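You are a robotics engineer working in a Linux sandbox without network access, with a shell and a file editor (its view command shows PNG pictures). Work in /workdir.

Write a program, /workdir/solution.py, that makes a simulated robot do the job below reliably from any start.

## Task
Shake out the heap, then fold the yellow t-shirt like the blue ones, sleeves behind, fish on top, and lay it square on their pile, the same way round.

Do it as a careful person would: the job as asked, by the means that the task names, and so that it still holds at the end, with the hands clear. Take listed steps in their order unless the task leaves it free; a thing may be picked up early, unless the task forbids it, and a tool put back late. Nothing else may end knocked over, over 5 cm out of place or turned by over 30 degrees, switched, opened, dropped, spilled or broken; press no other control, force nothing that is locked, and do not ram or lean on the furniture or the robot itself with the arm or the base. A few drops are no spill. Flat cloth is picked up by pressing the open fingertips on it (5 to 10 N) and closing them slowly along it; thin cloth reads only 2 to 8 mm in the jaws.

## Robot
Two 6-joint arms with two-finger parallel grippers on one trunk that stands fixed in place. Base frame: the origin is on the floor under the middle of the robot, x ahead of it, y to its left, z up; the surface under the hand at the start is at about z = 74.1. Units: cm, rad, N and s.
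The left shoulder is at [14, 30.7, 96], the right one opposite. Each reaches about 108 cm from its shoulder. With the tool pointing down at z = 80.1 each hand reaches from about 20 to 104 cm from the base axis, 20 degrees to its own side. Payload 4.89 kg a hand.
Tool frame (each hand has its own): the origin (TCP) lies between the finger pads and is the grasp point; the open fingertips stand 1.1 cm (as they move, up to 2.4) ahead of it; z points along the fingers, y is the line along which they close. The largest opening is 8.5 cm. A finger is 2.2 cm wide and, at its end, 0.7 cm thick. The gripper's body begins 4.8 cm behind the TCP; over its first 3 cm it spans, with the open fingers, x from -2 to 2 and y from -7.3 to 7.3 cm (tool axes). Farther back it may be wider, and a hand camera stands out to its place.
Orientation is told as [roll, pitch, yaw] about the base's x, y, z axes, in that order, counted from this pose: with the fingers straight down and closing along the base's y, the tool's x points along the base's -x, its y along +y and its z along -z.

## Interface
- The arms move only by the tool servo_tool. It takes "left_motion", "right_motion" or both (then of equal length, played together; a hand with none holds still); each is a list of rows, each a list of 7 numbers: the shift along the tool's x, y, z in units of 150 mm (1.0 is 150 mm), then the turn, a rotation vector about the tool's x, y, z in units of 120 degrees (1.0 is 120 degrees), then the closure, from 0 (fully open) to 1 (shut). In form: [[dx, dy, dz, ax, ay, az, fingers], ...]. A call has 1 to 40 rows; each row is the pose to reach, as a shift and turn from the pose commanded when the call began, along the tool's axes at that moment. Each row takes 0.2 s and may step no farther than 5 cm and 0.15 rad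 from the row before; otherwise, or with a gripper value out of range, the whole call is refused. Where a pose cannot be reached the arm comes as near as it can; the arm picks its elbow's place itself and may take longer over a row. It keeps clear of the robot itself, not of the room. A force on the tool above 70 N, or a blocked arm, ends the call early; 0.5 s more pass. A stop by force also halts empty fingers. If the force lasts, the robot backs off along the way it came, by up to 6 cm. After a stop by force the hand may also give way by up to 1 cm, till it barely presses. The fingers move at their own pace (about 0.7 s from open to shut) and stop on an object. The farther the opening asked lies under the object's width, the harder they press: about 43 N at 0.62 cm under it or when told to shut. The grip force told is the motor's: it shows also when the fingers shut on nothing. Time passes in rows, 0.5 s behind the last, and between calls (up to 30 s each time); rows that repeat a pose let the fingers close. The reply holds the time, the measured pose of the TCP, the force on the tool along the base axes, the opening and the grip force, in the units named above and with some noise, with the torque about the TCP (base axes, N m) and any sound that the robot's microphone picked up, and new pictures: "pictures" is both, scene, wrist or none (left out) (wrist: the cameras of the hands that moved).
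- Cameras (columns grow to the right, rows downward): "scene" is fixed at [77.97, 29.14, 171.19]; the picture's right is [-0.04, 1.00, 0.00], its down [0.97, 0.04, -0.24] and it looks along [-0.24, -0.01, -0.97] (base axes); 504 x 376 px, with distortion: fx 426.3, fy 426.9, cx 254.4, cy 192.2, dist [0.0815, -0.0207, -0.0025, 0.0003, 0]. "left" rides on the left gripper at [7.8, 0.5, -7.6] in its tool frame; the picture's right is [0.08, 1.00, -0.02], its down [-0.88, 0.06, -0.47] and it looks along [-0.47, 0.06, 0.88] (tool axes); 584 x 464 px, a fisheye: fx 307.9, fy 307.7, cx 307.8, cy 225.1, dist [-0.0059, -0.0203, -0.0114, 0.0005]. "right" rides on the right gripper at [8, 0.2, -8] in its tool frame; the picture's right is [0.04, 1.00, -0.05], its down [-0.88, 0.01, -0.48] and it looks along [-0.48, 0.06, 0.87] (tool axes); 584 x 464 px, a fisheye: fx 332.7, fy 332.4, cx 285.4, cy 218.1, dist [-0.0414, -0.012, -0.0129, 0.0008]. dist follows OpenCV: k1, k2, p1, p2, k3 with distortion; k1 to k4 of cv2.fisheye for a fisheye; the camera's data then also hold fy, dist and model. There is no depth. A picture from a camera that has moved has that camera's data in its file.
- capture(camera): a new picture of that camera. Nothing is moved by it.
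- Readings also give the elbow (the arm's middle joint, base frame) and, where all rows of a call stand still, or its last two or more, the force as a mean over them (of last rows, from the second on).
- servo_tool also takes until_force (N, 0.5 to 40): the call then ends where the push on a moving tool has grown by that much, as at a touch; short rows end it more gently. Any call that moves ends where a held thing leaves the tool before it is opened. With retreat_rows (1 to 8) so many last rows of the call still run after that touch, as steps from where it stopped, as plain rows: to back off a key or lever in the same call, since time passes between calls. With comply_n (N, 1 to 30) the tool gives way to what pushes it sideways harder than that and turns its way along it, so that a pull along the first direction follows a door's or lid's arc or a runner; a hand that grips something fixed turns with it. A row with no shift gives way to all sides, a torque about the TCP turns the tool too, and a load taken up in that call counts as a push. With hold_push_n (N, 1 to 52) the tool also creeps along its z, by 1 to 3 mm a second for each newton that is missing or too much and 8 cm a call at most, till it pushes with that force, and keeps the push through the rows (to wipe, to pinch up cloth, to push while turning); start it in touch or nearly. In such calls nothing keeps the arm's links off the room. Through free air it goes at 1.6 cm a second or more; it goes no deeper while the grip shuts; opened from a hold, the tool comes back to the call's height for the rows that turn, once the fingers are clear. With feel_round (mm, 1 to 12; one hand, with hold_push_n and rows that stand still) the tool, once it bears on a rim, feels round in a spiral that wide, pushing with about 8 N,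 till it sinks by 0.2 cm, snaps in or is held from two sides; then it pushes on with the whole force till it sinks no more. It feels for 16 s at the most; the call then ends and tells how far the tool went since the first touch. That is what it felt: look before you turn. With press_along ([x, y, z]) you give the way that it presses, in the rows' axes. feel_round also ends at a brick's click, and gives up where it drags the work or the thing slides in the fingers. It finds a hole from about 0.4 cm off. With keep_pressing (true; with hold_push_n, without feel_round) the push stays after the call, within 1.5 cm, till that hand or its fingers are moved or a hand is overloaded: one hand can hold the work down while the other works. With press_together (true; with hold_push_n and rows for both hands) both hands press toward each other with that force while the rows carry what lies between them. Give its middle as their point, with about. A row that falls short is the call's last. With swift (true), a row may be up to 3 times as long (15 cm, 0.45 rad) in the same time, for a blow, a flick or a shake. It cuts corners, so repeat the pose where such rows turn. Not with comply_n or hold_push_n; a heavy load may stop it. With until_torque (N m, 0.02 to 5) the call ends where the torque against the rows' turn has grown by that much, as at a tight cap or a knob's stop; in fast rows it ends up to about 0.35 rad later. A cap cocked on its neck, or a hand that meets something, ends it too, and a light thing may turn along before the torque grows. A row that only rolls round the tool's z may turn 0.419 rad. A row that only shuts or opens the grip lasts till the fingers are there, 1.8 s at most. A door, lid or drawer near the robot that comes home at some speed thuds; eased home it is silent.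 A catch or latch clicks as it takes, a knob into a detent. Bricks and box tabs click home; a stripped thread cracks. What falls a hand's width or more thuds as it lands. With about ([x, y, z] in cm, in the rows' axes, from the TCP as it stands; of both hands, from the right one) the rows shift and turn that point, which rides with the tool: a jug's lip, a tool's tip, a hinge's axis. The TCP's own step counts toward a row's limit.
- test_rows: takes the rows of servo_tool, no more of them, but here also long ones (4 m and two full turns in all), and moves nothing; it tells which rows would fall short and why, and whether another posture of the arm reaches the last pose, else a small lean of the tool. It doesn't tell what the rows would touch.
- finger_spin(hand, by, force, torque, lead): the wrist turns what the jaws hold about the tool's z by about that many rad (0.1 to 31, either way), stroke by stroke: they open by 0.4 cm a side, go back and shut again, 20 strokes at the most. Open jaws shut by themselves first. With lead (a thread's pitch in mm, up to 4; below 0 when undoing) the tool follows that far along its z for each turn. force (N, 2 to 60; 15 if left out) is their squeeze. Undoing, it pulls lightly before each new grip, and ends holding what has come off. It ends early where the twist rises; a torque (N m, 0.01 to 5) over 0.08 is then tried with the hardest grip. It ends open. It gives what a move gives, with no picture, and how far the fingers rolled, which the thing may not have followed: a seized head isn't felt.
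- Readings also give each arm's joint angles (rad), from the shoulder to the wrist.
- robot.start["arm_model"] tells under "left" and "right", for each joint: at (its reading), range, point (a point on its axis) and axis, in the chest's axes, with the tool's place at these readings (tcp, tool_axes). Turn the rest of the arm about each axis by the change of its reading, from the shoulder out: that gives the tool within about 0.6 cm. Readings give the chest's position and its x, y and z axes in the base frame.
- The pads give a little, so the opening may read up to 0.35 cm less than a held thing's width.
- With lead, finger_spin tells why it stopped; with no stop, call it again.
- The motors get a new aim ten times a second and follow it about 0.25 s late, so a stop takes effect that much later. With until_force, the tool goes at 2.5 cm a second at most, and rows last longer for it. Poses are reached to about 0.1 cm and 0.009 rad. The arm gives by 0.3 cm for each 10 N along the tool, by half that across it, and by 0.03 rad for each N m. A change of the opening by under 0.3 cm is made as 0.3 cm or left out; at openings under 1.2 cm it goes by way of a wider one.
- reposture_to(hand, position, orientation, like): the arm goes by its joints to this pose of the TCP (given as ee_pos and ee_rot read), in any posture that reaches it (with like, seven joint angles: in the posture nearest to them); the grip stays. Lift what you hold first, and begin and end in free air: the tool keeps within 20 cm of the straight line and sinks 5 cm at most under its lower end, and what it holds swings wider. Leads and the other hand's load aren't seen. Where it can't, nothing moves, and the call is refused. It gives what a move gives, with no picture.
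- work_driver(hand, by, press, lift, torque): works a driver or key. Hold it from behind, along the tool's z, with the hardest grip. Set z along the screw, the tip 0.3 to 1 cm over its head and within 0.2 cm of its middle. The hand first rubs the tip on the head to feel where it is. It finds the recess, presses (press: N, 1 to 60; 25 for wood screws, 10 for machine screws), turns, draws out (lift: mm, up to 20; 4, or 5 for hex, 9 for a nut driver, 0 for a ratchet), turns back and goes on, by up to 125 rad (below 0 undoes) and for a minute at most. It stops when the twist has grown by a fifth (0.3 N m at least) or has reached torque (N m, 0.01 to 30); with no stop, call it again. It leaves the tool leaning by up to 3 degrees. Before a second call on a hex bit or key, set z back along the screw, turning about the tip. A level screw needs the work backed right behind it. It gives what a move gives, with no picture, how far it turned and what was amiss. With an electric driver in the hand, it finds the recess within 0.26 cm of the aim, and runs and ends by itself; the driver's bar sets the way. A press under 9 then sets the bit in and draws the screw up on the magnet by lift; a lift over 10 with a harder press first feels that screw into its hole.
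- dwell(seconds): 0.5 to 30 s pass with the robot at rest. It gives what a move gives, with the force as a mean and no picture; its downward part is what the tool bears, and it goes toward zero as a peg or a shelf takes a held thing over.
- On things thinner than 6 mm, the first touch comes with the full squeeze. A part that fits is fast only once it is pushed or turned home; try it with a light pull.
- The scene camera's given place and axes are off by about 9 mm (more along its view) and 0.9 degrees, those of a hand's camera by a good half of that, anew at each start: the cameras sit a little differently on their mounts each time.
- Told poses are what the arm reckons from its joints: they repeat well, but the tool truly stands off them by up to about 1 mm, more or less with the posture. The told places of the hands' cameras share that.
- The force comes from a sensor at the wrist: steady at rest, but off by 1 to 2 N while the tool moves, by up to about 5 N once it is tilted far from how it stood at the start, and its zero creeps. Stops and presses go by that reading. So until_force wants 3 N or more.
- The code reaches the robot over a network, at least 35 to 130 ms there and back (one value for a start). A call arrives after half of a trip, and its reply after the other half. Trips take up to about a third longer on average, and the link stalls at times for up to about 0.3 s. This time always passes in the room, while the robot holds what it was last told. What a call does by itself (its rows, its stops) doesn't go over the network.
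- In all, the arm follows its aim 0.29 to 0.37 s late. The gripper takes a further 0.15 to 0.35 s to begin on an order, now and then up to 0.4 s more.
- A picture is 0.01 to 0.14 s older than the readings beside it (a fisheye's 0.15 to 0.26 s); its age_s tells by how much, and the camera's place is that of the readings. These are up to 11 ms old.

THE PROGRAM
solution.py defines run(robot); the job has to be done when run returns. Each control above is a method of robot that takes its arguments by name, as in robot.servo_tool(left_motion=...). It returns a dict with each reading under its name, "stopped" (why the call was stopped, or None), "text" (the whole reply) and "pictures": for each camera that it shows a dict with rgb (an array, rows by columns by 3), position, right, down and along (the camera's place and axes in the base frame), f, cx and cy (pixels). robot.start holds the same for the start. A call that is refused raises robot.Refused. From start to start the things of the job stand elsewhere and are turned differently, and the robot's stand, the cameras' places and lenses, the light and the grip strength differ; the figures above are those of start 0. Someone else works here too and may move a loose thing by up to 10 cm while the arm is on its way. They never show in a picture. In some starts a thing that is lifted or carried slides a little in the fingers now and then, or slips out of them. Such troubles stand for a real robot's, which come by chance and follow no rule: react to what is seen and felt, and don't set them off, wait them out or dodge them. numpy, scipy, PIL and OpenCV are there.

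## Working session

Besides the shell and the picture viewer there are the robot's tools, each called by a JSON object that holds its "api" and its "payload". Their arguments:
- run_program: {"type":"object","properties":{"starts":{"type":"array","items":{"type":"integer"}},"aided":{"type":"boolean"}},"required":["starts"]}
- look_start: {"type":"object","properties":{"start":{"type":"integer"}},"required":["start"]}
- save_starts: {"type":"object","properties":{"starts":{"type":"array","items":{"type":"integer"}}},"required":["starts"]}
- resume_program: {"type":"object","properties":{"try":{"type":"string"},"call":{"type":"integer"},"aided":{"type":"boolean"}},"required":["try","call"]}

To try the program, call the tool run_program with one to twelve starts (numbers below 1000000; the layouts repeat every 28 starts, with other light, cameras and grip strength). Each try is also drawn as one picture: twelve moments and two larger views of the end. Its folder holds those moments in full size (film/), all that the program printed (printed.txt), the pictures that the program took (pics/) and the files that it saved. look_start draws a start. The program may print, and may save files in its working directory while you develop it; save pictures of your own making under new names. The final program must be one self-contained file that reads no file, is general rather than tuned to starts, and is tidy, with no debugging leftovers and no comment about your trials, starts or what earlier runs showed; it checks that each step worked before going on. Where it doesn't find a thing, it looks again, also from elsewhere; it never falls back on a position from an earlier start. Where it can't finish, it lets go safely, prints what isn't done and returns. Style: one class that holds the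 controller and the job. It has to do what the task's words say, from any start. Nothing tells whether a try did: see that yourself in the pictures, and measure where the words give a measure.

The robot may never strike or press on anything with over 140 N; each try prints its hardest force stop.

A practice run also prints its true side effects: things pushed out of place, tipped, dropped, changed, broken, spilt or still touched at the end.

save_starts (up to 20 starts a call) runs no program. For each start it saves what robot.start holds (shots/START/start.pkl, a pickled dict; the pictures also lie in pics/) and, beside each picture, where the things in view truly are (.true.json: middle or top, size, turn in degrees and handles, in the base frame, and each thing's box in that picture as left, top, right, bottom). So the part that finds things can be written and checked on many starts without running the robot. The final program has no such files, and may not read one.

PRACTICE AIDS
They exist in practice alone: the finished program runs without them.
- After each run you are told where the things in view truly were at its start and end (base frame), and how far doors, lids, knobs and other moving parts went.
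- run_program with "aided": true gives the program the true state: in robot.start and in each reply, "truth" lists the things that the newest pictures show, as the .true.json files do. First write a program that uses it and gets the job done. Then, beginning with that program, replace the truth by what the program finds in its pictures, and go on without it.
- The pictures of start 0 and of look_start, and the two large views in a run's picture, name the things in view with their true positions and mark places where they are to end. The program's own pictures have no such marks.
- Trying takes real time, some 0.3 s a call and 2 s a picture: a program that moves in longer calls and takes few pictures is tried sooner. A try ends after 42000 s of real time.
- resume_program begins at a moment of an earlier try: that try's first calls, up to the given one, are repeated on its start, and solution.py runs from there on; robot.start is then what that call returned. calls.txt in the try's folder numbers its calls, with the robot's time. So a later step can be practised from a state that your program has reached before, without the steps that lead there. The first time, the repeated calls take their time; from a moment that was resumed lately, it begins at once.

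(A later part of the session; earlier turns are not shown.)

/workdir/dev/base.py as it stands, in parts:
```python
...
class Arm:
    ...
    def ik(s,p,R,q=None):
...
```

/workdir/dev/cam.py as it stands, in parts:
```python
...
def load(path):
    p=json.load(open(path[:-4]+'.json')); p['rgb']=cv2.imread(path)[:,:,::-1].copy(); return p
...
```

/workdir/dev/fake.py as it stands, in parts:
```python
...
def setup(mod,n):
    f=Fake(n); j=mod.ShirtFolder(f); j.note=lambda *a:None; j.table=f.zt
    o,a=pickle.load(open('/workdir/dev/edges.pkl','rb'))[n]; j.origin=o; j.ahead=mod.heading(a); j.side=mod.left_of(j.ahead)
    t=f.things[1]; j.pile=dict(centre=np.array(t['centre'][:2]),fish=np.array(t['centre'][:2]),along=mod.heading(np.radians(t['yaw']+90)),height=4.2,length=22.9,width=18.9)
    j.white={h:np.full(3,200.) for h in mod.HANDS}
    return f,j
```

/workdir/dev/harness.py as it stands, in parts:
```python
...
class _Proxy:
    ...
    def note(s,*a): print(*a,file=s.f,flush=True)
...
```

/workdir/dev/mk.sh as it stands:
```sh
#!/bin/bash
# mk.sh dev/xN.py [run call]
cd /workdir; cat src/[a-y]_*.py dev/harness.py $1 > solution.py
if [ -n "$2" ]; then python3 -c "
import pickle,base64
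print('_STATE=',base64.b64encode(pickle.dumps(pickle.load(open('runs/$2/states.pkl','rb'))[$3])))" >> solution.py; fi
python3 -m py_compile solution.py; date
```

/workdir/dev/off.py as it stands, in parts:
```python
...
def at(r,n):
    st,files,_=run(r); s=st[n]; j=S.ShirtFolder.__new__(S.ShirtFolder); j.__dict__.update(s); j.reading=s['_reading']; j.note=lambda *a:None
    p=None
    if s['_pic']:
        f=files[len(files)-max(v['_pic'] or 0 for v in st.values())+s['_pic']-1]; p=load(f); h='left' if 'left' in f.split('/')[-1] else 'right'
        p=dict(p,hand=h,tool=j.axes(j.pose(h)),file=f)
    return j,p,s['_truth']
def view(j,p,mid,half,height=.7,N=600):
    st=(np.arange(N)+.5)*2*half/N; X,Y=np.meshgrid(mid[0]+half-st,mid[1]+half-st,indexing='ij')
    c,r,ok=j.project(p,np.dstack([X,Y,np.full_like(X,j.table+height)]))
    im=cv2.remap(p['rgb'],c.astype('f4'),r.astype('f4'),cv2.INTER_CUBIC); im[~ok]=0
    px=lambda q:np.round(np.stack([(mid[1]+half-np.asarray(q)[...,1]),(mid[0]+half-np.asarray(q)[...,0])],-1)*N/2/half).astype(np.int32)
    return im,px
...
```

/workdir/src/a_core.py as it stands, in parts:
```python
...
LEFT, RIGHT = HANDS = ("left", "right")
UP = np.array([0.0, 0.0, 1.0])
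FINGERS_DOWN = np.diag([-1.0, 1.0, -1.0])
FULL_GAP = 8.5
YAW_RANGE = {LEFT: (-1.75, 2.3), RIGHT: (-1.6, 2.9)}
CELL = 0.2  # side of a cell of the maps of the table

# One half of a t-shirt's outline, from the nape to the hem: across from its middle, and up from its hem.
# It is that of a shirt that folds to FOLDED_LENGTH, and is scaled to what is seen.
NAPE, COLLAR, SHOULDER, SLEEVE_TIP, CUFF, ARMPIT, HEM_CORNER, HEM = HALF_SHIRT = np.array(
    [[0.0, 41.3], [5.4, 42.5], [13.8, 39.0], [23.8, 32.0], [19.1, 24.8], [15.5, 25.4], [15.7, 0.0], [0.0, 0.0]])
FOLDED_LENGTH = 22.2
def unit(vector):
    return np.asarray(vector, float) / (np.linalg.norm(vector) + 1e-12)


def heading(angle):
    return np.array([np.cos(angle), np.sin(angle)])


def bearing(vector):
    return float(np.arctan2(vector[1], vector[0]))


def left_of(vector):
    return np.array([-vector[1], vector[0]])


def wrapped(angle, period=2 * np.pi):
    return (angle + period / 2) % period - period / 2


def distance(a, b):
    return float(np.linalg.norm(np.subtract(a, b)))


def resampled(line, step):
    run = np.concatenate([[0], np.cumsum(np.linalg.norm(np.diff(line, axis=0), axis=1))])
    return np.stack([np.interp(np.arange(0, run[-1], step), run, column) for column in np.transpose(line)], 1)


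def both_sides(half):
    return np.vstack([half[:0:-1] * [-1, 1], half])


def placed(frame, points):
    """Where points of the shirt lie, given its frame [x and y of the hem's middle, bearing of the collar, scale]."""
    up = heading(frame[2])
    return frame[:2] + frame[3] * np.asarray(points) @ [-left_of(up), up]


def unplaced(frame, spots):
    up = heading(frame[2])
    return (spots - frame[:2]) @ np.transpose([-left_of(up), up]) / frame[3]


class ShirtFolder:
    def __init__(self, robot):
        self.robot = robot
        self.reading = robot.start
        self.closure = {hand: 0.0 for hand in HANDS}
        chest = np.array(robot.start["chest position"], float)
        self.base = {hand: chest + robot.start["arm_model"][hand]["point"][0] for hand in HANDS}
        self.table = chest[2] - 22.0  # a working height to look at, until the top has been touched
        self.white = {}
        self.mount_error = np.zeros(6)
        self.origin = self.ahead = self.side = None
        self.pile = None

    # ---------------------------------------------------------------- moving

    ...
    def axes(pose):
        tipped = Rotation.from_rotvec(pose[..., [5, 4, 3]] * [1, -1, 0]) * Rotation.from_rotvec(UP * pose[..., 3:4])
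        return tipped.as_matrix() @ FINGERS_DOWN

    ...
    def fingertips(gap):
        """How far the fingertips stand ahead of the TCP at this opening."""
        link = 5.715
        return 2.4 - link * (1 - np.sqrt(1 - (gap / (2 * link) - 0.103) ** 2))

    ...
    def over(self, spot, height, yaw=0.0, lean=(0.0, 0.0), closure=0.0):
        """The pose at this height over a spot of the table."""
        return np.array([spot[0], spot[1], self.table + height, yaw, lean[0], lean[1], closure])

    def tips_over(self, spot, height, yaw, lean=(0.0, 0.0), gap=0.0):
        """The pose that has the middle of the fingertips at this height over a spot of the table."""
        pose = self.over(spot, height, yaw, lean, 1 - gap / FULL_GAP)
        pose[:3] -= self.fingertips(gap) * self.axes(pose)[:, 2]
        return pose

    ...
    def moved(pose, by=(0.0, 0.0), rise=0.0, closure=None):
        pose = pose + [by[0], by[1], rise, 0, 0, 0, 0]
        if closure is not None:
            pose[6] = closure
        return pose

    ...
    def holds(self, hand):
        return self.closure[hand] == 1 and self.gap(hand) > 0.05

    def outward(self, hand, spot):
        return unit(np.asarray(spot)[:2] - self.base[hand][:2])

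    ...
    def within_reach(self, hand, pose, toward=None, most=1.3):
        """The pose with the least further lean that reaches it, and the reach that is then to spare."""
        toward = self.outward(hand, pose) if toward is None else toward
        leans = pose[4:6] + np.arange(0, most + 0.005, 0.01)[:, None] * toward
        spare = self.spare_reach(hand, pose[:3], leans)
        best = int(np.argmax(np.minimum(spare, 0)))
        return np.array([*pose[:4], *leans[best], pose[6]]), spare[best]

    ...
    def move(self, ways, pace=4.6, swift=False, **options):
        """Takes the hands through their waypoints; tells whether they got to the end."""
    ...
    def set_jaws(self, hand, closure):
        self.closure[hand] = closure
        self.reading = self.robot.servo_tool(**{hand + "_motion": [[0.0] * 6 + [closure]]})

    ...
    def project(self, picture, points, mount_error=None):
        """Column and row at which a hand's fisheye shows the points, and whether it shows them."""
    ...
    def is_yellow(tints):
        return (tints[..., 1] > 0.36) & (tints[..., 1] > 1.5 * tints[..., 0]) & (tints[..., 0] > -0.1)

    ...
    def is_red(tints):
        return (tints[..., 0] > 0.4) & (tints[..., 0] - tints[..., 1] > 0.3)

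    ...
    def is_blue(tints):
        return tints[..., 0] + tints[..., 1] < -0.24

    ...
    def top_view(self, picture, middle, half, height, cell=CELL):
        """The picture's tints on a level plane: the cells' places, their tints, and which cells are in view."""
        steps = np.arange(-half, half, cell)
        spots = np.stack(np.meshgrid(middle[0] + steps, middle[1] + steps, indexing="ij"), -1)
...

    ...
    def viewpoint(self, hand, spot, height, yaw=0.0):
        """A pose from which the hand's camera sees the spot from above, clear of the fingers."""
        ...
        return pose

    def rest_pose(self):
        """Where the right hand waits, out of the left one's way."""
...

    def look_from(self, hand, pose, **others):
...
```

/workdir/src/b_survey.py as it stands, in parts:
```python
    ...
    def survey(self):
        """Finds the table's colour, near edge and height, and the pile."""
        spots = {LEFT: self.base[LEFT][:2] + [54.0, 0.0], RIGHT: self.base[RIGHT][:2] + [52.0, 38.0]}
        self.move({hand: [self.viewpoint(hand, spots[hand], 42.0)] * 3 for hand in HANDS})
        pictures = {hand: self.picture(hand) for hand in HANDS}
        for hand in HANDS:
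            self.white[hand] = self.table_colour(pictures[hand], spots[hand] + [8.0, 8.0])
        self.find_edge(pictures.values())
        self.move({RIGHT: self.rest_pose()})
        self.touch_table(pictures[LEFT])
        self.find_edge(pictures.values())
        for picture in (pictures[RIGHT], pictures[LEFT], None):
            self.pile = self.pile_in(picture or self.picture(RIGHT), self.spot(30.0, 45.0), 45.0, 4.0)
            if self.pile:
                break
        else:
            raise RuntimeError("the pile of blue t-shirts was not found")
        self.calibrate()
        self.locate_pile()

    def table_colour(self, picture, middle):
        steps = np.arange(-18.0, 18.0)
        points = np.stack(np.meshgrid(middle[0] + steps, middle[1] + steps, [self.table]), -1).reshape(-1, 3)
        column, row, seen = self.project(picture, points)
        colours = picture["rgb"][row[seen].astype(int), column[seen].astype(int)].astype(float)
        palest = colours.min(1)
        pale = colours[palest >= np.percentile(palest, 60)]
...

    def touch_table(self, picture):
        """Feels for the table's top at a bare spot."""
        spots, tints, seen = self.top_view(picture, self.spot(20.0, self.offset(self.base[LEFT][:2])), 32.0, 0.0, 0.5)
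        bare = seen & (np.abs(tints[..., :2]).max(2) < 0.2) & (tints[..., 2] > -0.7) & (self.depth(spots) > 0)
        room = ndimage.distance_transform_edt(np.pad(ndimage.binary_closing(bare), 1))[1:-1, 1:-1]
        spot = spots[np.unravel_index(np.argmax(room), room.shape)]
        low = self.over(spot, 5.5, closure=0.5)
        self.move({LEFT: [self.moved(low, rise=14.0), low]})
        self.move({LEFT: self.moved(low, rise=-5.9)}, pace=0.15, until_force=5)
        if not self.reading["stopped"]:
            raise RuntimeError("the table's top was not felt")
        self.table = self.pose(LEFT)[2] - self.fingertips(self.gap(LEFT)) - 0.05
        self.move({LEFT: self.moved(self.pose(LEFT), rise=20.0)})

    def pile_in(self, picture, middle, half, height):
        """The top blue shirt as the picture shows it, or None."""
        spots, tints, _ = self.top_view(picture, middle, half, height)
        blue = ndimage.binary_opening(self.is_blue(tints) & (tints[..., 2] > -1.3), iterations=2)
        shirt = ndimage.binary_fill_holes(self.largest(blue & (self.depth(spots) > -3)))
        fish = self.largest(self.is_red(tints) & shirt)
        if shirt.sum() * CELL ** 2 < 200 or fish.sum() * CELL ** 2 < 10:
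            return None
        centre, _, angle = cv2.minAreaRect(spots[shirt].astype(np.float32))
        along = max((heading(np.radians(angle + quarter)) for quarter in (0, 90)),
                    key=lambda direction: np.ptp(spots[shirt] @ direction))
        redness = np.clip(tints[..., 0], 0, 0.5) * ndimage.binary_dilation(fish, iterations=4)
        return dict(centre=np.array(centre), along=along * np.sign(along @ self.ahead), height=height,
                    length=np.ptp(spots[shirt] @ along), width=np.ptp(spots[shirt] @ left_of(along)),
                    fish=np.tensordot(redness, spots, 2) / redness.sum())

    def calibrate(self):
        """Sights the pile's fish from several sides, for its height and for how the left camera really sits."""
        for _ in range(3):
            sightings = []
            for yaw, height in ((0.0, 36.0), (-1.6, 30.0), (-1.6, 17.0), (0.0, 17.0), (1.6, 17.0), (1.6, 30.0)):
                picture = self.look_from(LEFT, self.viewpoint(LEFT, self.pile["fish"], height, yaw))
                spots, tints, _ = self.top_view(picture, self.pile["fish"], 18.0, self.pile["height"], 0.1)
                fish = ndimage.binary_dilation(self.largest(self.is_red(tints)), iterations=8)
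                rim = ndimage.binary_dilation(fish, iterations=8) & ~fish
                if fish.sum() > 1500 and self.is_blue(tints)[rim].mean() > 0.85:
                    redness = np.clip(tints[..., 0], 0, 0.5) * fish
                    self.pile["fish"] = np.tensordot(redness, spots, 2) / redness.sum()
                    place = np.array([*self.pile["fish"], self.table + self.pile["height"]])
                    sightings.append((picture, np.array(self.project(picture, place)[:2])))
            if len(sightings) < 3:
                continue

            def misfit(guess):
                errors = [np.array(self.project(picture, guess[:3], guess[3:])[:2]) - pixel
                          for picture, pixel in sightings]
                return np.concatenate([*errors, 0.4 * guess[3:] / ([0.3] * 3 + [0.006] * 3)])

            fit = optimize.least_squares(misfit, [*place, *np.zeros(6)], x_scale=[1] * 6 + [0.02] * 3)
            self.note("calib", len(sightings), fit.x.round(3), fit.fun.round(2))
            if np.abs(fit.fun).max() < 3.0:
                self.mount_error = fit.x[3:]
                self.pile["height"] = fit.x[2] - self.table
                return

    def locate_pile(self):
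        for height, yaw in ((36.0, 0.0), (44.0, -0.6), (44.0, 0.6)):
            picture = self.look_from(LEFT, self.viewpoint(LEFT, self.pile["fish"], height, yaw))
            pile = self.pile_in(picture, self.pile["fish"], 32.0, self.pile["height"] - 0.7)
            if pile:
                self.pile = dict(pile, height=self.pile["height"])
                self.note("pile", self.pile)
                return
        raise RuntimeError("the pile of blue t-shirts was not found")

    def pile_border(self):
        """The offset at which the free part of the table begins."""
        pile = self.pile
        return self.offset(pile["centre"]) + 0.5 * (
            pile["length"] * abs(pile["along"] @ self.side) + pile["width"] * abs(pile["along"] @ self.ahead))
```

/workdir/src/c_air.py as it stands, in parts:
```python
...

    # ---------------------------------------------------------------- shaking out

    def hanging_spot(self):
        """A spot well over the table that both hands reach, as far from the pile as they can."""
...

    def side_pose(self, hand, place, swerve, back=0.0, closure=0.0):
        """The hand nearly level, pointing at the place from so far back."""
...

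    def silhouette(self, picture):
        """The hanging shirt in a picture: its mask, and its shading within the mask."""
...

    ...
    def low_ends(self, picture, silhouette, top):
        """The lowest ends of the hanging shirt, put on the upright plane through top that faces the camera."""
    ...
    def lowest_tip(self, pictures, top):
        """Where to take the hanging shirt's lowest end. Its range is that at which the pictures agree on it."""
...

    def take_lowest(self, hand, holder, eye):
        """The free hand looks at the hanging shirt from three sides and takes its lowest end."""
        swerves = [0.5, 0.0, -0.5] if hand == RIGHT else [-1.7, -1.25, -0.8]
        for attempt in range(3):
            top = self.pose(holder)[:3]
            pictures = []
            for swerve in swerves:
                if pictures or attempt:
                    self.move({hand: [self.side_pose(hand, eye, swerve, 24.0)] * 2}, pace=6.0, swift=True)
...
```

View /workdir/v/a.png

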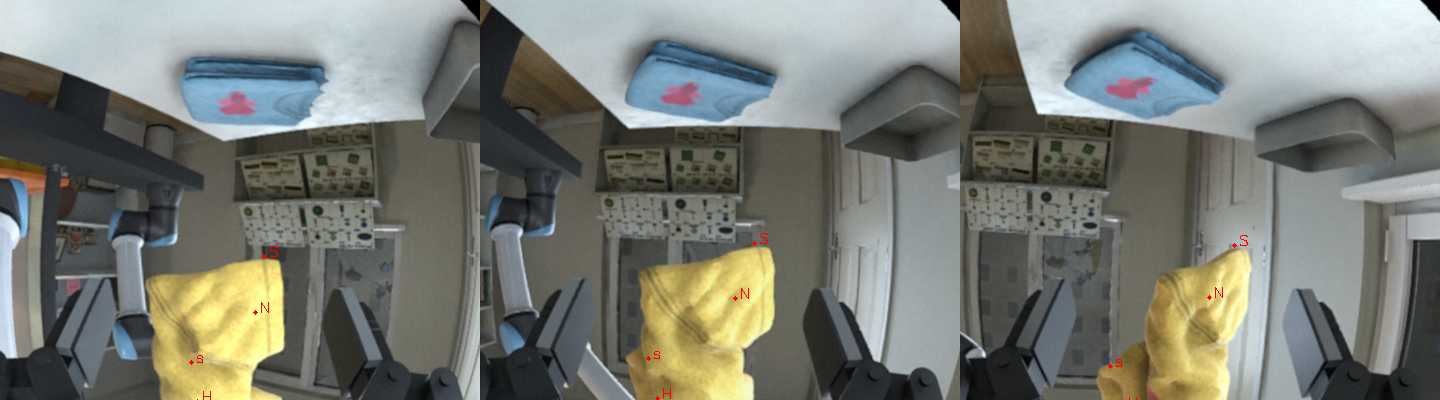

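```bash
cd /workdir && grep -n "class Arm" -A32 dev/base.py; python3 - <<'EOF'
import pickle,numpy as np
s=pickle.load(open('/workdir/shots/0/start.pkl','rb'))
for h in('left','right'): print(h,{k:np.round(v,2).tolist() for k,v in s['arm_model'][h].items()})
print([k for k in s]); 
for n in range(0,28,3):
    s=pickle.load(open(f'/workdir/shots/{n}/start.pkl','rb')); print(n,[ (np.round(s[h+'_ee_rot'],2).tolist(),np.round(s['arm_model'][h]['at'],2).tolist()) for h in('left','right')])
EOF
```

```text
64:class Arm:
65-    J=[0,1,3,4,5,6]
66-    def __init__(s,m,chest):
67-        s.at=np.array(m['at'])[s.J]; s.rng=np.array(m['range'])[s.J]; s.pt=np.array(m['point'])[s.J]+chest
68-        s.ax=np.array(m['axis'])[s.J]; s.ax/=np.linalg.norm(s.ax,axis=1)[:,None]
69-        s.tcp=np.array(m['tcp'])+chest; s.R=np.array(m['tool_axes']).T
70-    def fk(s,q):
71-        R=np.eye(3); t=np.zeros(3); P=[];A=[]
72-        for i in range(6):
73-            P.append(R@s.pt[i]+t); A.append(R@s.ax[i])
74-            r=cv2.Rodrigues(s.ax[i]*(q[i]-s.at[i]))[0]
75-            t=t+R@(s.pt[i]-r@s.pt[i]); R=R@r
76-        return R@s.tcp+t,R@s.R,np.array(P),np.array(A)
77-    def ik(s,p,R,q=None):
78-        q=(s.at if q is None else q).copy()
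79-        for _ in range(80):
80-            p1,R1,P,A=s.fk(q)
81-            e=np.r_[np.asarray(p)-p1,30*Rot.from_matrix(R@R1.T).as_rotvec()]
82-            if np.linalg.norm(e)<.02: break
83-            J=np.vstack([np.cross(A,p1-P).T,30*A.T])
84-            d=np.linalg.solve(J.T@J+4*np.eye(6),J.T@e); d*=min(1,.3/np.abs(d).max())
85-            q=np.clip(q+d,s.rng[:,0],s.rng[:,1])
86-        return q,np.linalg.norm(e)
87-def tl(tilt,az): return rpy(0,-np.radians(tilt),np.radians(az))
88-def dr(az): return np.array([np.cos(np.radians(az)),np.sin(np.radians(az)),0])
89-Z=np.array([0,0,1.])
90-def unit(v): v=np.array(v,float); return v/np.linalg.norm(v)
91-def P3(p,z): return np.array([p[0],p[1],z],float)
92-def jaws(d,near=0):
93-    y=np.arctan2(d[1],d[0])-np.pi/2; near=np.radians(near)
94-    return rpy(0,0,(y-near+np.pi/2)%np.pi-np.pi/2+near)
95-def lean(R,d,deg): return Rot.from_rotvec(np.radians(deg)*np.cross(Z,unit(P3(d,0)))).as_matrix()@R
96-def pinch(b,zt,T,gap=4,dz=.15,pics='none'):Traceback (most recent call last):
  File "<stdin>", line 3, in <module>
    return _wrapfunc(a, 'round', decimals=decimals, out=out)
    return _wrapit(obj, method, *args, **kwds)
    result = getattr(arr, method)(*args, **kwds)
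numpy._core._exceptions._UFuncOutputCastingError: Cannot cast ufunc 'multiply' output from dtype('float64') to dtype('bool') with casting rule 'same_kind'
```

```bash
cd /workdir && cat > dev/t9.py <<'EOF'
from off import *
from fake import *
f,j=setup(S,0)
for h in S.HANDS:
    a=f.arm[h]; print(h,a.at.round(2),a.rng.round(2).tolist())
    for xy in((50,60),(50,30),(85,50),(85,15),(70,-20),(50,0)):
        out=[]; 
        for sgn in(1,-1):
            q=a.at
            for yaw in sgn*np.arange(0,7,.1):
                p=j.within_reach(h,j.over(xy,3,yaw))[0]
                for _ in range(3 if yaw==0 else 1): q,e=a.ik(p[:3],j.axes(p),q)
                if e>.3: break
            out.append(round(yaw,1))
        print(' ',xy,out,q.round(2))
print({k:v for k,v in f.start['arm_model']['left'].items() if k not in('point','axis','tcp','tool_axes')})
for n in range(0,28,3):
    s=pickle.load(open(f'/workdir/shots/{n}/start.pkl','rb')); print(n,[ (np.round(s[h+'_ee_rot'],2).tolist(),np.round(s['arm_model'][h]['at'],2).tolist()) for h in('left','right')])
EOF
python3 dev/t9.py | sed 's/np.float64//g'
```

```text
left [-0.62 -0.04  1.75  1.71  1.57 -0.62] [[-2.97, 2.97], [-1.66, 1.95], [0.03, 2.86], [-1.15, 4.76], [-2.97, 2.97], [-3.05, 3.05]]
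  (50, 60) [(3.8), (-2.4)] [-0.67  0.39  2.23  2.62  1.57 -3.05]
  (50, 30) [(3.1), (-3.1)] [-0.03  0.36  2.29  2.65  1.57 -3.05]
  (85, 50) [(3.4), (-2.8)] [-0.27  0.94  1.16  2.1   1.57 -3.05]
  (85, 15) [(2.9), (-3.3)] [ 0.17  1.04  0.95  2.    1.57 -3.05]
  (70, -20) [(2.5), (-3.7)] [ 0.62  1.22  0.58  1.81  1.57 -3.05]
  (50, 0) [(2.6), (-3.7)] [ 0.54  0.6   1.84  2.44  1.57 -3.05]
right [0.45 0.31 1.38 1.69 1.57 0.45] [[-2.97, 2.97], [-1.66, 1.95], [0.03, 2.86], [-1.15, 4.76], [-2.97, 2.97], [-3.05, 3.05]]
  (50, 60) [(0.0), (-0.0)] [1.01 1.84 0.03 2.63 1.44 1.08]
  (50, 30) [(4.0), (-2.3)] [0.86 1.07 0.9  1.97 1.57 3.05]
  (85, 50) [(0.0), (-0.0)] [0.72 1.95 0.03 2.38 1.44 0.8 ]
  (85, 15) [(3.6), (-2.6)] [0.48 1.4  0.3  1.95 1.53 3.05]
  (70, -20) [(3.2), (-3.0)] [0.13 0.71 1.61 2.33 1.57 3.05]
  (50, 0) [(3.7), (-2.6)] [0.54 0.6  1.84 2.44 1.57 3.05]
{'at': [-0.6161, -0.04416, 0.0, 1.74795, 1.70536, 1.57202, -0.61662], 'range': [[-2.96706, 2.96706], [-1.65806, 1.95477], [0.0, 0.0], [0.03491, 2.86234], [-1.15192, 4.76475], [-2.96706, 2.96706], [-3.05433, 3.05433]], 'slides': [False, False, False, False, False, False, False]}
0 [([0.0, 0.0, 0.0], [-0.62, -0.04, 0.0, 1.75, 1.71, 1.57, -0.62]), ([0.0, 0.0, 0.0], [0.45, 0.31, 0.0, 1.38, 1.69, 1.57, 0.45])]
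3 [([-0.0, -0.0, 0.0], [-0.57, -0.38, 0.0, 2.12, 1.74, 1.57, -0.57]), ([0.0, 0.0, 0.0], [0.51, 0.38, 0.0, 1.26, 1.64, 1.57, 0.51])]
6 [([0.0, 0.0, 0.0], [-0.45, -0.28, 0.0, 1.9, 1.62, 1.57, -0.45]), ([0.0, 0.0, 0.0], [0.51, 0.38, 0.0, 1.33, 1.72, 1.57, 0.51])]
9 [([-0.0, 0.0, 0.0], [-0.31, -0.22, 0.0, 1.86, 1.64, 1.57, -0.31]), ([0.0, 0.0, 0.0], [0.39, 0.24, 0.0, 1.42, 1.66, 1.57, 0.39])]
12 [([0.0, -0.0, 0.0], [-0.54, -0.11, 0.0, 1.92, 1.82, 1.57, -0.54]), ([0.0, 0.0, 0.0], [0.58, 0.22, 0.0, 1.41, 1.63, 1.57, 0.58])]
15 [([0.0, 0.0, -0.0], [-0.63, -0.3, 0.0, 2.04, 1.74, 1.57, -0.63]), ([0.0, 0.0, 0.0], [0.55, 0.44, 0.0, 1.27, 1.71, 1.57, 0.55])]
18 [([0.0, 0.0, 0.0], [-0.36, -0.27, 0.0, 1.94, 1.67, 1.57, -0.36]), ([-0.0, 0.0, -0.0], [0.43, 0.31, 0.0, 1.5, 1.81, 1.57, 0.43])]
21 [([0.0, 0.0, -0.0], [-0.64, -0.08, 0.0, 2.01, 1.93, 1.57, -0.64]), ([0.0, -0.0, 0.0], [0.59, 0.49, 0.0, 1.23, 1.72, 1.57, 0.59])]
24 [([0.0, 0.0, 0.0], [-0.86, -0.41, 0.0, 2.13, 1.72, 1.57, -0.86]), ([0.0, -0.0, 0.0], [0.57, 0.21, 0.0, 1.41, 1.62, 1.57, 0.57])]
27 [([0.0, 0.0, -0.0], [-0.73, -0.24, 0.0, 1.88, 1.64, 1.57, -0.73]), ([0.0, 0.0, 0.0], [0.62, 0.27, 0.0, 1.39, 1.65, 1.57, 0.62])]
```

```bash
cd /workdir && cp -r src dev/src_008 && rm src/c_air.py src/d_flat.py && python3 - <<'EOF'
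s=open('src/a_core.py').read()
s=s.replace('YAW_RANGE = {LEFT: (-1.75, 2.3), RIGHT: (-1.6, 2.9)}','YAW_RANGE = {LEFT: (-2.3, 2.3), RIGHT: (-1.6, 2.9)}')
s=s.replace('UP = np.array','SIDE = {LEFT: 1, RIGHT: -1}\nUP = np.array')
s=s.replace('''        self.pile = None
''','''        self.pile = None
        self.obstacles = np.zeros((0, 2))
''')
open('src/a_core.py','w').write(s)
s=open('src/b_survey.py').read()
s=s.replace('''        self.calibrate()
        self.locate_pile()
''','''        self.locate_pile()
        self.pile["height"] = self.touch(self.pile["centre"], 8.5) - self.table
        self.note("touch", self.pile["height"])
        self.pile["height"] = 4.2
        self.calibrate()
        self.locate_pile()
        self.find_obstacles()
''')
s=s.replace('''        self.touch_table(pictures[LEFT])
''','''        self.table = self.touch(self.bare_spot(pictures[LEFT]), 5.5)
''')
s=s.replace('''    def touch_table(self, picture):
        """Feels for the table's top at a bare spot."""
''','''    def bare_spot(self, picture):
''')
i=s.index('        spot = spots[np.unravel_index(np.argmax(room)'); k=s.index('    def pile_in')
s=s[:i]+'''        return spots[np.unravel_index(np.argmax(room), room.shape)]

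    def touch(self, spot, height):
        """Lowers the left fingertips from this height until they touch, and tells at which z they did."""
        low = self.within_reach(LEFT, self.over(spot, height, closure=0.5))[0]
        self.move({LEFT: [self.moved(low, rise=14.0), low]})
        self.move({LEFT: self.moved(low, rise=-5.9)}, pace=0.15, until_force=5)
        if not self.reading["stopped"]:
            raise RuntimeError("the height of the table or the pile could not be felt")
        felt = self.pose(LEFT)[2] - self.fingertips(self.gap(LEFT)) - 0.05
        self.move({LEFT: self.moved(self.pose(LEFT), rise=20.0)})
        return felt

'''+s[k:]
s=s.replace('''        """Sights the pile's fish from several sides, for its height and for how the left camera really sits."""
        for _ in range(3):''','''        """Sights the pile's fish from several sides, to learn how the left camera really sits."""
        face = self.pile["height"] - LOFT
        for _ in range(3):''')
s=s.replace('''self.pile["fish"], 18.0, self.pile["height"], 0.1)''','''self.pile["fish"], 18.0, face, 0.1)''')
s=s.replace('''np.array([*self.pile["fish"], self.table + self.pile["height"]])''','''np.array([*self.pile["fish"], self.table + face])''')
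s=s.replace('''                errors = [np.array(self.project(picture, guess[:3], guess[3:])[:2]) - pixel
                          for picture, pixel in sightings]
                return np.concatenate([*errors, 0.4 * guess[3:] / ([0.3] * 3 + [0.006] * 3)])

            fit = optimize.least_squares(misfit, [*place, *np.zeros(6)], x_scale=[1] * 6 + [0.02] * 3)''','''                errors = [np.array(self.project(picture, np.append(guess[:2], place[2]), guess[2:])[:2]) - pixel
                          for picture, pixel in sightings]
                return np.concatenate([*errors, 0.4 * guess[2:] / [0.4, 0.4, 0.8, 0.006, 0.006, 0.006]])

            fit = optimize.least_squares(misfit, [*place[:2], *np.zeros(6)], x_scale=[1] * 5 + [0.02] * 3)''')
s=s.replace('''                self.mount_error = fit.x[3:]
                self.pile["height"] = fit.x[2] - self.table
''','''                self.mount_error = fit.x[2:]
''')
s=s.replace('self.note("calib", len(sightings), fit.x.round(3), fit.fun.round(2))','self.note("calib", len(sightings), fit.x.round(3).tolist(), np.abs(fit.fun).max())')
s=s.replace('''self.top_view(picture, middle, half, height)
        blue''','''self.top_view(picture, middle, half, height - LOFT - 0.7)
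        blue''')
s=s.replace('''            pile = self.pile_in(picture, self.pile["fish"], 32.0, self.pile["height"] - 0.7)
            if pile:
                self.pile = dict(pile, height=self.pile["height"])
''','''            pile = self.pile_in(picture, self.pile["fish"], 32.0, self.pile["height"])
            if pile:
                self.pile = pile
''')
s=s.replace('''    def pile_border(self):''','''    def find_obstacles(self):
        """Notes the edges of what else stands at the back of the table."""
        middle = self.spot(48.0, self.pile_border() + 12.0)
        picture = self.look_from(LEFT, self.viewpoint(LEFT, middle, 44.0, bearing(self.ahead)))
        spots, tints, seen = self.top_view(picture, middle, 30.0, 0.0, 0.5)
        shirts = ndimage.binary_dilation(self.is_yellow(tints) | self.is_blue(tints) | ~seen, iterations=9)
        edges = ndimage.gaussian_gradient_magnitude(tints[..., 2], 1.0) > 0.055
        self.obstacles = spots[edges & ~shirts & (self.depth(spots) > 35.0)]

    def on_pile(self, spots):
        """Spots as seen from the pile's middle: to its left, and toward its collar."""
        return (spots - self.pile["centre"]) @ np.transpose([left_of(self.pile["along"]), self.pile["along"]])

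    def off_pile(self, spots):
        """How far the spots lie outside the pile."""
        beyond = np.abs(self.on_pile(spots)) - [self.pile["width"] / 2, self.pile["length"] / 2]
        return np.linalg.norm(np.maximum(beyond, 0), axis=-1)

    def ground(self, spot, margin=0.0):
        """The height of what lies under a spot: the pile's or none."""
        return self.pile["height"] * (self.off_pile(np.asarray(spot)[:2]) <= margin)

    def pile_border(self):''')
open('src/b_survey.py','w').write(s)
s=open('src/a_core.py').read()
s=s.replace('''CELL = 0.2  # side of a cell of the maps of the table
''','''CELL = 0.2  # side of a cell of the maps of the table
LOFT = 0.75  # how far a folded shirt's highest part stands over its print
''')
open('src/a_core.py','w').write(s)
EOF
cat > src/c_pinch.py <<'EOF'

    # ---------------------------------------------------------------- the shirt's outline

    def cloth_in(self, picture, middle, height=0.6):
        """The yellow shirt as the picture shows it on the table, or None."""
        spots, tints, seen = self.top_view(picture, middle, 48.0, height)
        on_table = self.depth(spots) > -0.5
        overhanging = (self.depth(spots) > -8) & (tints[..., 1] > 0.55) & (tints[..., 1] > 2.2 * tints[..., 0])
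        yellow = ndimage.binary_opening(self.is_yellow(tints) & (on_table | overhanging))
        red = ndimage.binary_opening(self.is_red(tints) & on_table)
        between = (ndimage.binary_dilation(yellow, iterations=4) & ndimage.binary_dilation(red, iterations=4)
                   & (tints[..., 0] + tints[..., 1] > 0.35))
        labels, count = ndimage.label(yellow | red | between)
        bright = np.bincount(labels[yellow & (tints[..., 2] > -1.0)], minlength=1)
        if bright.max() * CELL ** 2 < 60:
            return None
        mask = ndimage.binary_fill_holes(labels == np.argmax(bright))
        contours, _ = cv2.findContours(mask.astype(np.uint8), cv2.RETR_EXTERNAL, cv2.CHAIN_APPROX_NONE)
        cells = max(contours, key=len)[:, 0]
        outline = resampled(ndimage.gaussian_filter1d(spots[cells[:, 1], cells[:, 0]], 1.5, axis=0, mode="wrap"), 0.4)
        if cv2.contourArea(outline.astype(np.float32), True) > 0:
            outline = outline[::-1]
        blue = ndimage.binary_opening(self.is_blue(tints) & (tints[..., 2] > -1.3), iterations=3)
        return dict(spots=spots[mask], outline=outline, area=mask.sum() * CELL ** 2, centre=spots[mask].mean(0),
                    fish=spots[red & mask], blue=spots[blue & on_table], picture=picture)

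    def find_cloth(self, near, height=0.6):
        """Looks for the yellow shirt from above, first at this spot, until it is in the middle of the view."""
        border = self.pile_border()
        elsewhere = [self.spot(25.0, border + 25.0), self.spot(25.0, border - 5.0), self.spot(35.0, border + 55.0)]
        for _ in range(7):
            picture = self.look_from(LEFT, self.viewpoint(LEFT, near, 44.0, bearing(self.ahead)),
                                     right=self.rest_pose())
            cloth = self.cloth_in(picture, near, height)
            if cloth and distance(cloth["centre"], near) < 9:
                return cloth
            if not cloth and not elsewhere:
                break
            near = cloth["centre"] if cloth else elsewhere.pop(0)
        raise RuntimeError("the yellow t-shirt was not found on the table")

    @staticmethod
    def shows_fish(cloth):
        return len(cloth["fish"]) * CELL ** 2 > 3

    @staticmethod
    def fitted(frame, points, outline):
        """The frame near this one that brings the points of the shirt onto the outline."""
        dense = resampled(outline, 0.1)
        normals = np.gradient(ndimage.gaussian_filter1d(dense, 5, axis=0), axis=0)[:, ::-1] * [10, -10]
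        tree, scale = cKDTree(dense), frame[3]
        for spread in np.repeat([2.0, 1.0, 0.5], 4):
            spots = placed(frame, points)
            misses, nearest = tree.query(spots)
            normal, arm = normals[nearest], spots - frame[:2]
            slopes = np.column_stack([normal, (normal * left_of(arm.T).T).sum(1), (normal * arm).sum(1)])
            weight = 1 / (1 + (misses / spread) ** 2)
            errors = ((dense[nearest] - spots) * normal).sum(1)
            frame = frame + np.linalg.lstsq(np.vstack([slopes * weight[:, None], np.diag([0.1, 0.1, 1.0, 60.0])]),
                                            [*(errors * weight), 0, 0, 0, 60.0 * (scale - frame[3])], rcond=None)[0]
        return frame

    @staticmethod
    def misfit(frame, line, outline):
        """How far a stretch of the shirt's edge lies from the outline, on average."""
        return np.minimum(cKDTree(outline).query(placed(frame, resampled(line, 0.4)))[0], 3.0).mean()

    def match(self, cloth, line):
        """The frame in which this stretch of the shirt's edge best follows the outline, and its misfit."""
        outline, scale = cloth["outline"], self.pile["length"] / FOLDED_LENGTH
        points = resampled(line, 0.4 / scale)
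        windows = outline[(np.arange(len(outline))[:, None] + np.arange(len(points))) % len(outline)] @ [1, 1j]
        model = scale * (points - points.mean(0)) @ [1, 1j]
        middles = windows.mean(1)
        turns = np.exp(1j * np.angle((windows - middles[:, None]) @ model.conj()))
        hems = middles - turns * scale * (points.mean(0) @ [1, 1j])
        rough = np.abs(windows - middles[:, None] - turns[:, None] * model).mean(1)
        starts = np.flatnonzero(rough == ndimage.minimum_filter1d(rough, 9, mode="wrap"))
        frames = [self.fitted(np.array([hems[start].real, hems[start].imag, np.angle(1j * turns[start]), scale]),
                              points, outline) for start in starts[np.argsort(rough[starts])[:6]]]
        return min(((frame, self.misfit(frame, line, outline)) for frame in frames), key=lambda fit: fit[1])

    def find_top(self, cloth):
        """The frame of the shirt's top, from its shoulders and one sleeve, and its misfit."""
        line = np.array([*both_sides(HALF_SHIRT[:3]), SLEEVE_TIP, CUFF, ARMPIT, (ARMPIT + HEM_CORNER) / 2])
        return min((self.match(cloth, stretch) for stretch in (line, line[::-1] * [-1, 1])), key=lambda fit: fit[1])

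    def find_body(self, cloth):
        """The frame of the shirt lying open, from all of its edge but the sleeves, and its misfit."""
        body, top = both_sides(HALF_SHIRT[:4:-1])[::-1], both_sides(HALF_SHIRT[:3])
        frame = self.match(cloth, body)[0]
        frame = self.fitted(frame, np.vstack([resampled(body, 0.4), resampled(top, 0.4)]), cloth["outline"])
        return frame, max(self.misfit(frame, line, cloth["outline"]) for line in (body, top))

    @staticmethod
    def edge(cloth, frame, point, way):
        """How far the cloth extends this way from a point of the shirt; 0 if it is not there."""
        away = unplaced(frame, cloth["outline"]) - point
        reaches = away[np.abs(away @ left_of(way)) < 0.8] @ way
        return reaches.max() if len(reaches) else 0.0

    # ---------------------------------------------------------------- taking hold and letting go

    def is_clear(self, pose):
        """Whether the camera and the knuckles stay off the table and the pile."""
        corners = np.array([[10.0, 2.3, -6.6], [10.0, -2.3, -6.6], [0.0, 6.5, -4.0], [0.0, -6.5, -4.0]])
        return all(corner[2] > self.table + self.ground(corner, 1.5) + 0.6
                   for corner in pose[:3] + corners @ self.axes(pose).T)

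    def grip_pose(self, grip, gap, rise=0.0, rub=0.0):
        """A pose of a pinch: one fingertip pins the cloth at the root, the other is this far from it."""
        scoop = 0.7 * grip["thickness"] / grip["gap"]
        height = grip["ground"] + 0.05 + 1.1 * np.sin(np.linalg.norm(grip["lean"])) + scoop * (gap / 2 + 0.7) + rise
        return self.tips_over(grip["root"] - gap / 2 * grip["sweep"] + rub * left_of(grip["sweep"]), height,
                              grip["yaw"], grip["lean"] + scoop * grip["sweep"], gap)

    def plan_grip(self, hand, root, inward, gap, yaw_near=0.0, thickness=0.3, tilt=0.0, play=0.0):
        """A pinch that sweeps an edge of the cloth inward (give or take play) against the root, or None."""
        low, high = YAW_RANGE[hand]
        for swerve in sorted(np.arange(-play, play + 0.01, 0.2), key=abs):
            sweep = heading(bearing(inward) + swerve)
            if self.ground(root - gap * sweep, 1.6) > self.ground(root, 1.6):
                continue
            wanted = yaw_near + wrapped(bearing(sweep) - np.pi / 2 - yaw_near, np.pi)
            for yaw in (turn for turn in wanted + np.array([0, -np.pi, np.pi]) if low <= turn <= high):
                toward = heading(yaw) * np.sign(heading(yaw) @ (heading(yaw_near) if tilt else self.outward(hand, root)))
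                for lean in np.arange(tilt, 0.71, 0.05):
                    grip = dict(root=root, sweep=sweep, gap=gap, yaw=yaw, lean=lean * toward, thickness=thickness,
                                ground=self.ground(root, 1.6))
                    poses = [self.grip_pose(grip, opening) for opening in (gap, 0.0)]
                    if all(self.within_reach(hand, pose, most=0)[1] > 0.3 and self.is_clear(pose) for pose in poses):
                        return grip
        return None

    def pinch(self, grips):
        """Sets the open fingertips down, closes them along the cloth and lifts a little; tells whether they hold."""
        if not all(grips.values()):
            return False
        above, ways = {}, {}
        for hand, grip in grips.items():
            gap = grip["gap"]
            apart = 6.0 * SIDE[hand] * self.side * (len(grips) - 1)
            above[hand] = [self.moved(self.grip_pose(grip, gap, 20.0), apart), self.grip_pose(grip, gap, 8.0)]
            ways[hand] = [self.grip_pose(grip, gap, rise) for rise in (3.0, 0.8, 0.0)]
            ways[hand] += [self.grip_pose(grip, gap * share, rub=0.06 * (-1) ** count)
                           for count, share in enumerate((0.8, 0.6, 0.4, 0.2, 0.0, 0.0, 0.0))]
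            ways[hand] += [self.grip_pose(grip, 0.0, rise) for rise in (0.15, 1.5)]
        return self.move(above) and self.carry(ways)

    def carry(self, ways, **options):
        """Moves hands that hold the cloth; tells whether they arrived with it."""
        return self.move(ways, **options) and all(self.holds(hand) for hand in ways)

    def let_go(self, directions, gap=3.0, stroke=2.5):
        """Opens the hands and draws them off in these directions, which strokes down the edges they held."""
        ways = {}
        for hand, direction in directions.items():
            pose = self.moved(self.pose(hand), closure=1 - gap / FULL_GAP)
            dip = abs(self.axes(pose)[2, 1]) * gap / 2
            ways[hand] = [self.moved(pose, by * direction, dip + rise) for by, rise in (
                (0.15, 0.0), (0.3, 0.0), (0.5, 0.0), (0.9, 0.0), (0.5 + stroke / 2, 0.1), (stroke, 0.6),
                (stroke + 1, 3.5), (stroke + 1, 12.0))]
        self.move(ways)

    def put_down(self):
        """After a mishap: opens the hands, lowering the shirt onto the table first if it hangs from one."""
        high = [hand for hand in HANDS if self.holds(hand) and self.pose(hand)[2] > self.table + 14.0][:1]
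        for hand in HANDS:
            if hand not in high and self.closure[hand] > 0:
                self.set_jaws(hand, 0.4)
                pose = self.pose(hand)
                self.move({hand: self.moved(pose, -4.0 * pose[4:6], max(0.0, self.table + 22.0 - pose[2]))})
        spot = self.hanging_spot() + 10.0 * self.side
        for hand in high:
            aside = {RIGHT: self.rest_pose(), LEFT: self.over(self.base[LEFT][:2] + [45.0, 30.0], 35.0)}
            self.move({other: aside[other] for other in HANDS if other != hand})
            yaw = bearing(self.outward(hand, spot))
            self.move({hand: [self.over(spot - 5.0 * self.side, 50.0, yaw, closure=1.0),
                              self.over(spot, 13.0, yaw, closure=1.0)]})
            self.set_jaws(hand, 0.0)
            self.move({hand: self.moved(self.pose(hand), -3.0 * heading(yaw), 15.0)})
        return spot
EOF
python3 - <<'EOF'
s=open('/workdir/dev/src_008/c_air.py').read()
i=s.index('    # ---------------------------------------------------------------- shaking out'); k=s.index('    def take_lowest')
open('/workdir/src/d_air.py','w').write('\n'+s[i:k]+'''    def take_lowest(self, hand, holder):
        """The free hand looks at the hanging shirt from three sides and takes its lowest end."""
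        swerves = list(LOOKING_SWERVES[hand])
        eye = np.array([*self.hanging_spot(), self.pose(hand)[2]])
        for attempt in range(2):
            top = self.pose(holder)[:3]
            pictures = []
            for swerve in swerves:
                if pictures or attempt:
                    self.move({hand: [self.side_pose(hand, eye, swerve, 24.0)] * 2}, pace=6.0, swift=True)
                pictures.append(self.picture(hand))
                ends = self.low_ends(pictures[-1], self.silhouette(pictures[-1]), top)
                if ends:
                    eye = eye + UP * (min(end[2] for end in ends) - pictures[-1]["position"][2])
                    eye[2] = max(eye[2], self.table + 20.0)
                if not self.holds(holder):
                    return False
            swerves.reverse()
            tip = self.lowest_tip(pictures, top)
            if tip is None or tip[2] < self.table + 17.0:
                continue
            easiest = -0.6 if hand == LEFT else 0.0
            inward = 0.5 * np.sin(bearing(top - tip) - bearing(self.outward(hand, top)) - easiest)
            self.note("tip", hand, tip.round(1), inward)
            for swerve, deep in ((easiest + inward, 0.4), (easiest - 0.6 * np.sign(inward), 1.0)):
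                way = [self.side_pose(hand, tip, swerve, back, 0.15) for back in (11.0, 1.5, -deep)]
                way += [self.moved(way[-1], rise=0.12 * (row % 2), closure=1.0) for row in range(1, 7)]
                if self.carry({hand: way}):
                    return self.holds(holder)
                self.move({hand: self.side_pose(hand, tip, swerve, 14.0)})
        return False

    def hanging_pose(self, hand, height=72.0, back=0.0):
        """The hand holding the shirt up over the hanging spot."""
        spot = self.hanging_spot()
        toward = self.outward(hand, spot)
        if hand == LEFT:
            return self.over(spot + back * self.side, height, -0.7, 0.7 * heading(bearing(toward) - 0.03 * back), 1.0)
        return self.over(spot - (2.0 + back) * toward, height - 2.0, bearing(toward), (1.05 - 0.02 * back) * toward, 1.0)

    def watching_pose(self, hand, height):
        return self.side_pose(hand, np.array([*self.hanging_spot(), self.table + height]), LOOKING_SWERVES[hand][0], 24.0)

    def hand_over(self, giver, taker):
        """Raises the end that the taker holds, and lets the shirt hang from it alone."""
        ways = {giver: self.hanging_pose(giver, 55.0, 16.0), taker: self.hanging_pose(taker, 57.0, 5.0)}
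        if not self.move(ways) or not self.holds(taker):
            return False
        opened = [self.moved(self.hanging_pose(giver, 55.0, back), closure=0.0) for back in (16.2, 16.4, 16.6, 17.0, 26.0)]
        waiting = [self.hanging_pose(taker, height, 5.0) for height in (57.2, 57.4, 57.6, 58.0, 64.0)]
        self.move({giver: opened + [self.watching_pose(giver, 29.0)] * 2, taker: waiting + [self.hanging_pose(taker)] * 2})
        return self.holds(taker)

    def hang_by_two_ends(self):
        """From a hold of the left hand, the hands in turn take the lowest end, until they hold two far corners."""
        holder, taker = LEFT, RIGHT
        self.move({LEFT: [self.moved(self.pose(LEFT), rise=22.0), self.hanging_pose(LEFT)],
                   RIGHT: [self.watching_pose(RIGHT, 35.0)] * 2})
        for turn in range(4):
            if turn and not self.hand_over(taker, holder):
                return None
            if not self.holds(holder) or not self.take_lowest(taker, holder):
                return None
            span = distance(self.pose(LEFT)[:3], self.pose(RIGHT)[:3])
            self.note("span", span)
            if span > 1.83 * self.pile["length"]:
                break
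            holder, taker = taker, holder
        return span

    def shake(self):
        strokes = [(-3.0, 5.0), (0.0, -6.0), (-3.0, 5.0), (0.0, -6.0), (-3.0, 5.0), (0.0, 0.0)]
        return self.carry({hand: [self.moved(self.pose(hand), by * self.ahead, rise) for by, rise in strokes]
                           for hand in HANDS}, pace=14.0, swift=True)

    def lay_away(self, span):
        """Shakes the shirt between the hands and lays it down with its free edge toward the robot."""
        offset = self.pile_border() + 4.0 + span / 2
        stations = ((14.0, 46.0), (3.0, 37.0), (7.0, 31.5), (34.0, 6.0), (37.0, 4.0))
        ways = {hand: [self.over(self.spot(depth, offset + SIDE[hand] * span / 2), height,
                                 bearing(self.ahead) - 1.4 * SIDE[hand], closure=1.0) for depth, height in stations]
                for hand in HANDS}
        for pose in ways[RIGHT]:
            while not self.is_clear(self.within_reach(RIGHT, pose)[0]):
                pose[2] += 0.5
        if not (self.carry({hand: ways[hand][0] for hand in HANDS}) and self.shake()
                and self.carry({hand: ways[hand][1:] for hand in HANDS})):
            return self.put_down()
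        self.let_go({LEFT: unit(self.ahead + self.side), RIGHT: -self.side}, gap=5.0)
        return self.spot(24.0, offset)

    def take_heap(self, heap):
        """The left hand takes the top of the heap."""
        spot = self.find_cloth(heap["centre"], 4.0)["centre"]
        for height in (6.2, 4.2, 2.7):
            pose = self.over(spot, self.ground(spot, 4.0) + height, closure=0.35)
            self.move({LEFT: self.moved(pose, rise=12.0)})
            shutting = [self.moved(pose, rise=rise, closure=1.0) for rise in (0.15, 0.3, 0.45, 0.6, 0.75, 4.0)]
            if self.carry({LEFT: [pose, *shutting]}):
                return True
        return False

    def take_edge(self, cloth, spots):
        """The left hand takes the cloth's edge at the first of these spots that it can get at."""
        for spot in spots:
            spot = min(cloth["outline"], key=lambda point: distance(point, spot))
            inward = unit(cloth["spots"][np.linalg.norm(cloth["spots"] - spot, axis=1) < 4.0].mean(0) - spot)
            grip = self.plan_grip(LEFT, spot + 2.5 * inward, inward, 4.0, play=0.6)
            if grip:
                return self.pinch({LEFT: grip})
        return self.take_heap(cloth)

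    @staticmethod
    def corners(cloth):
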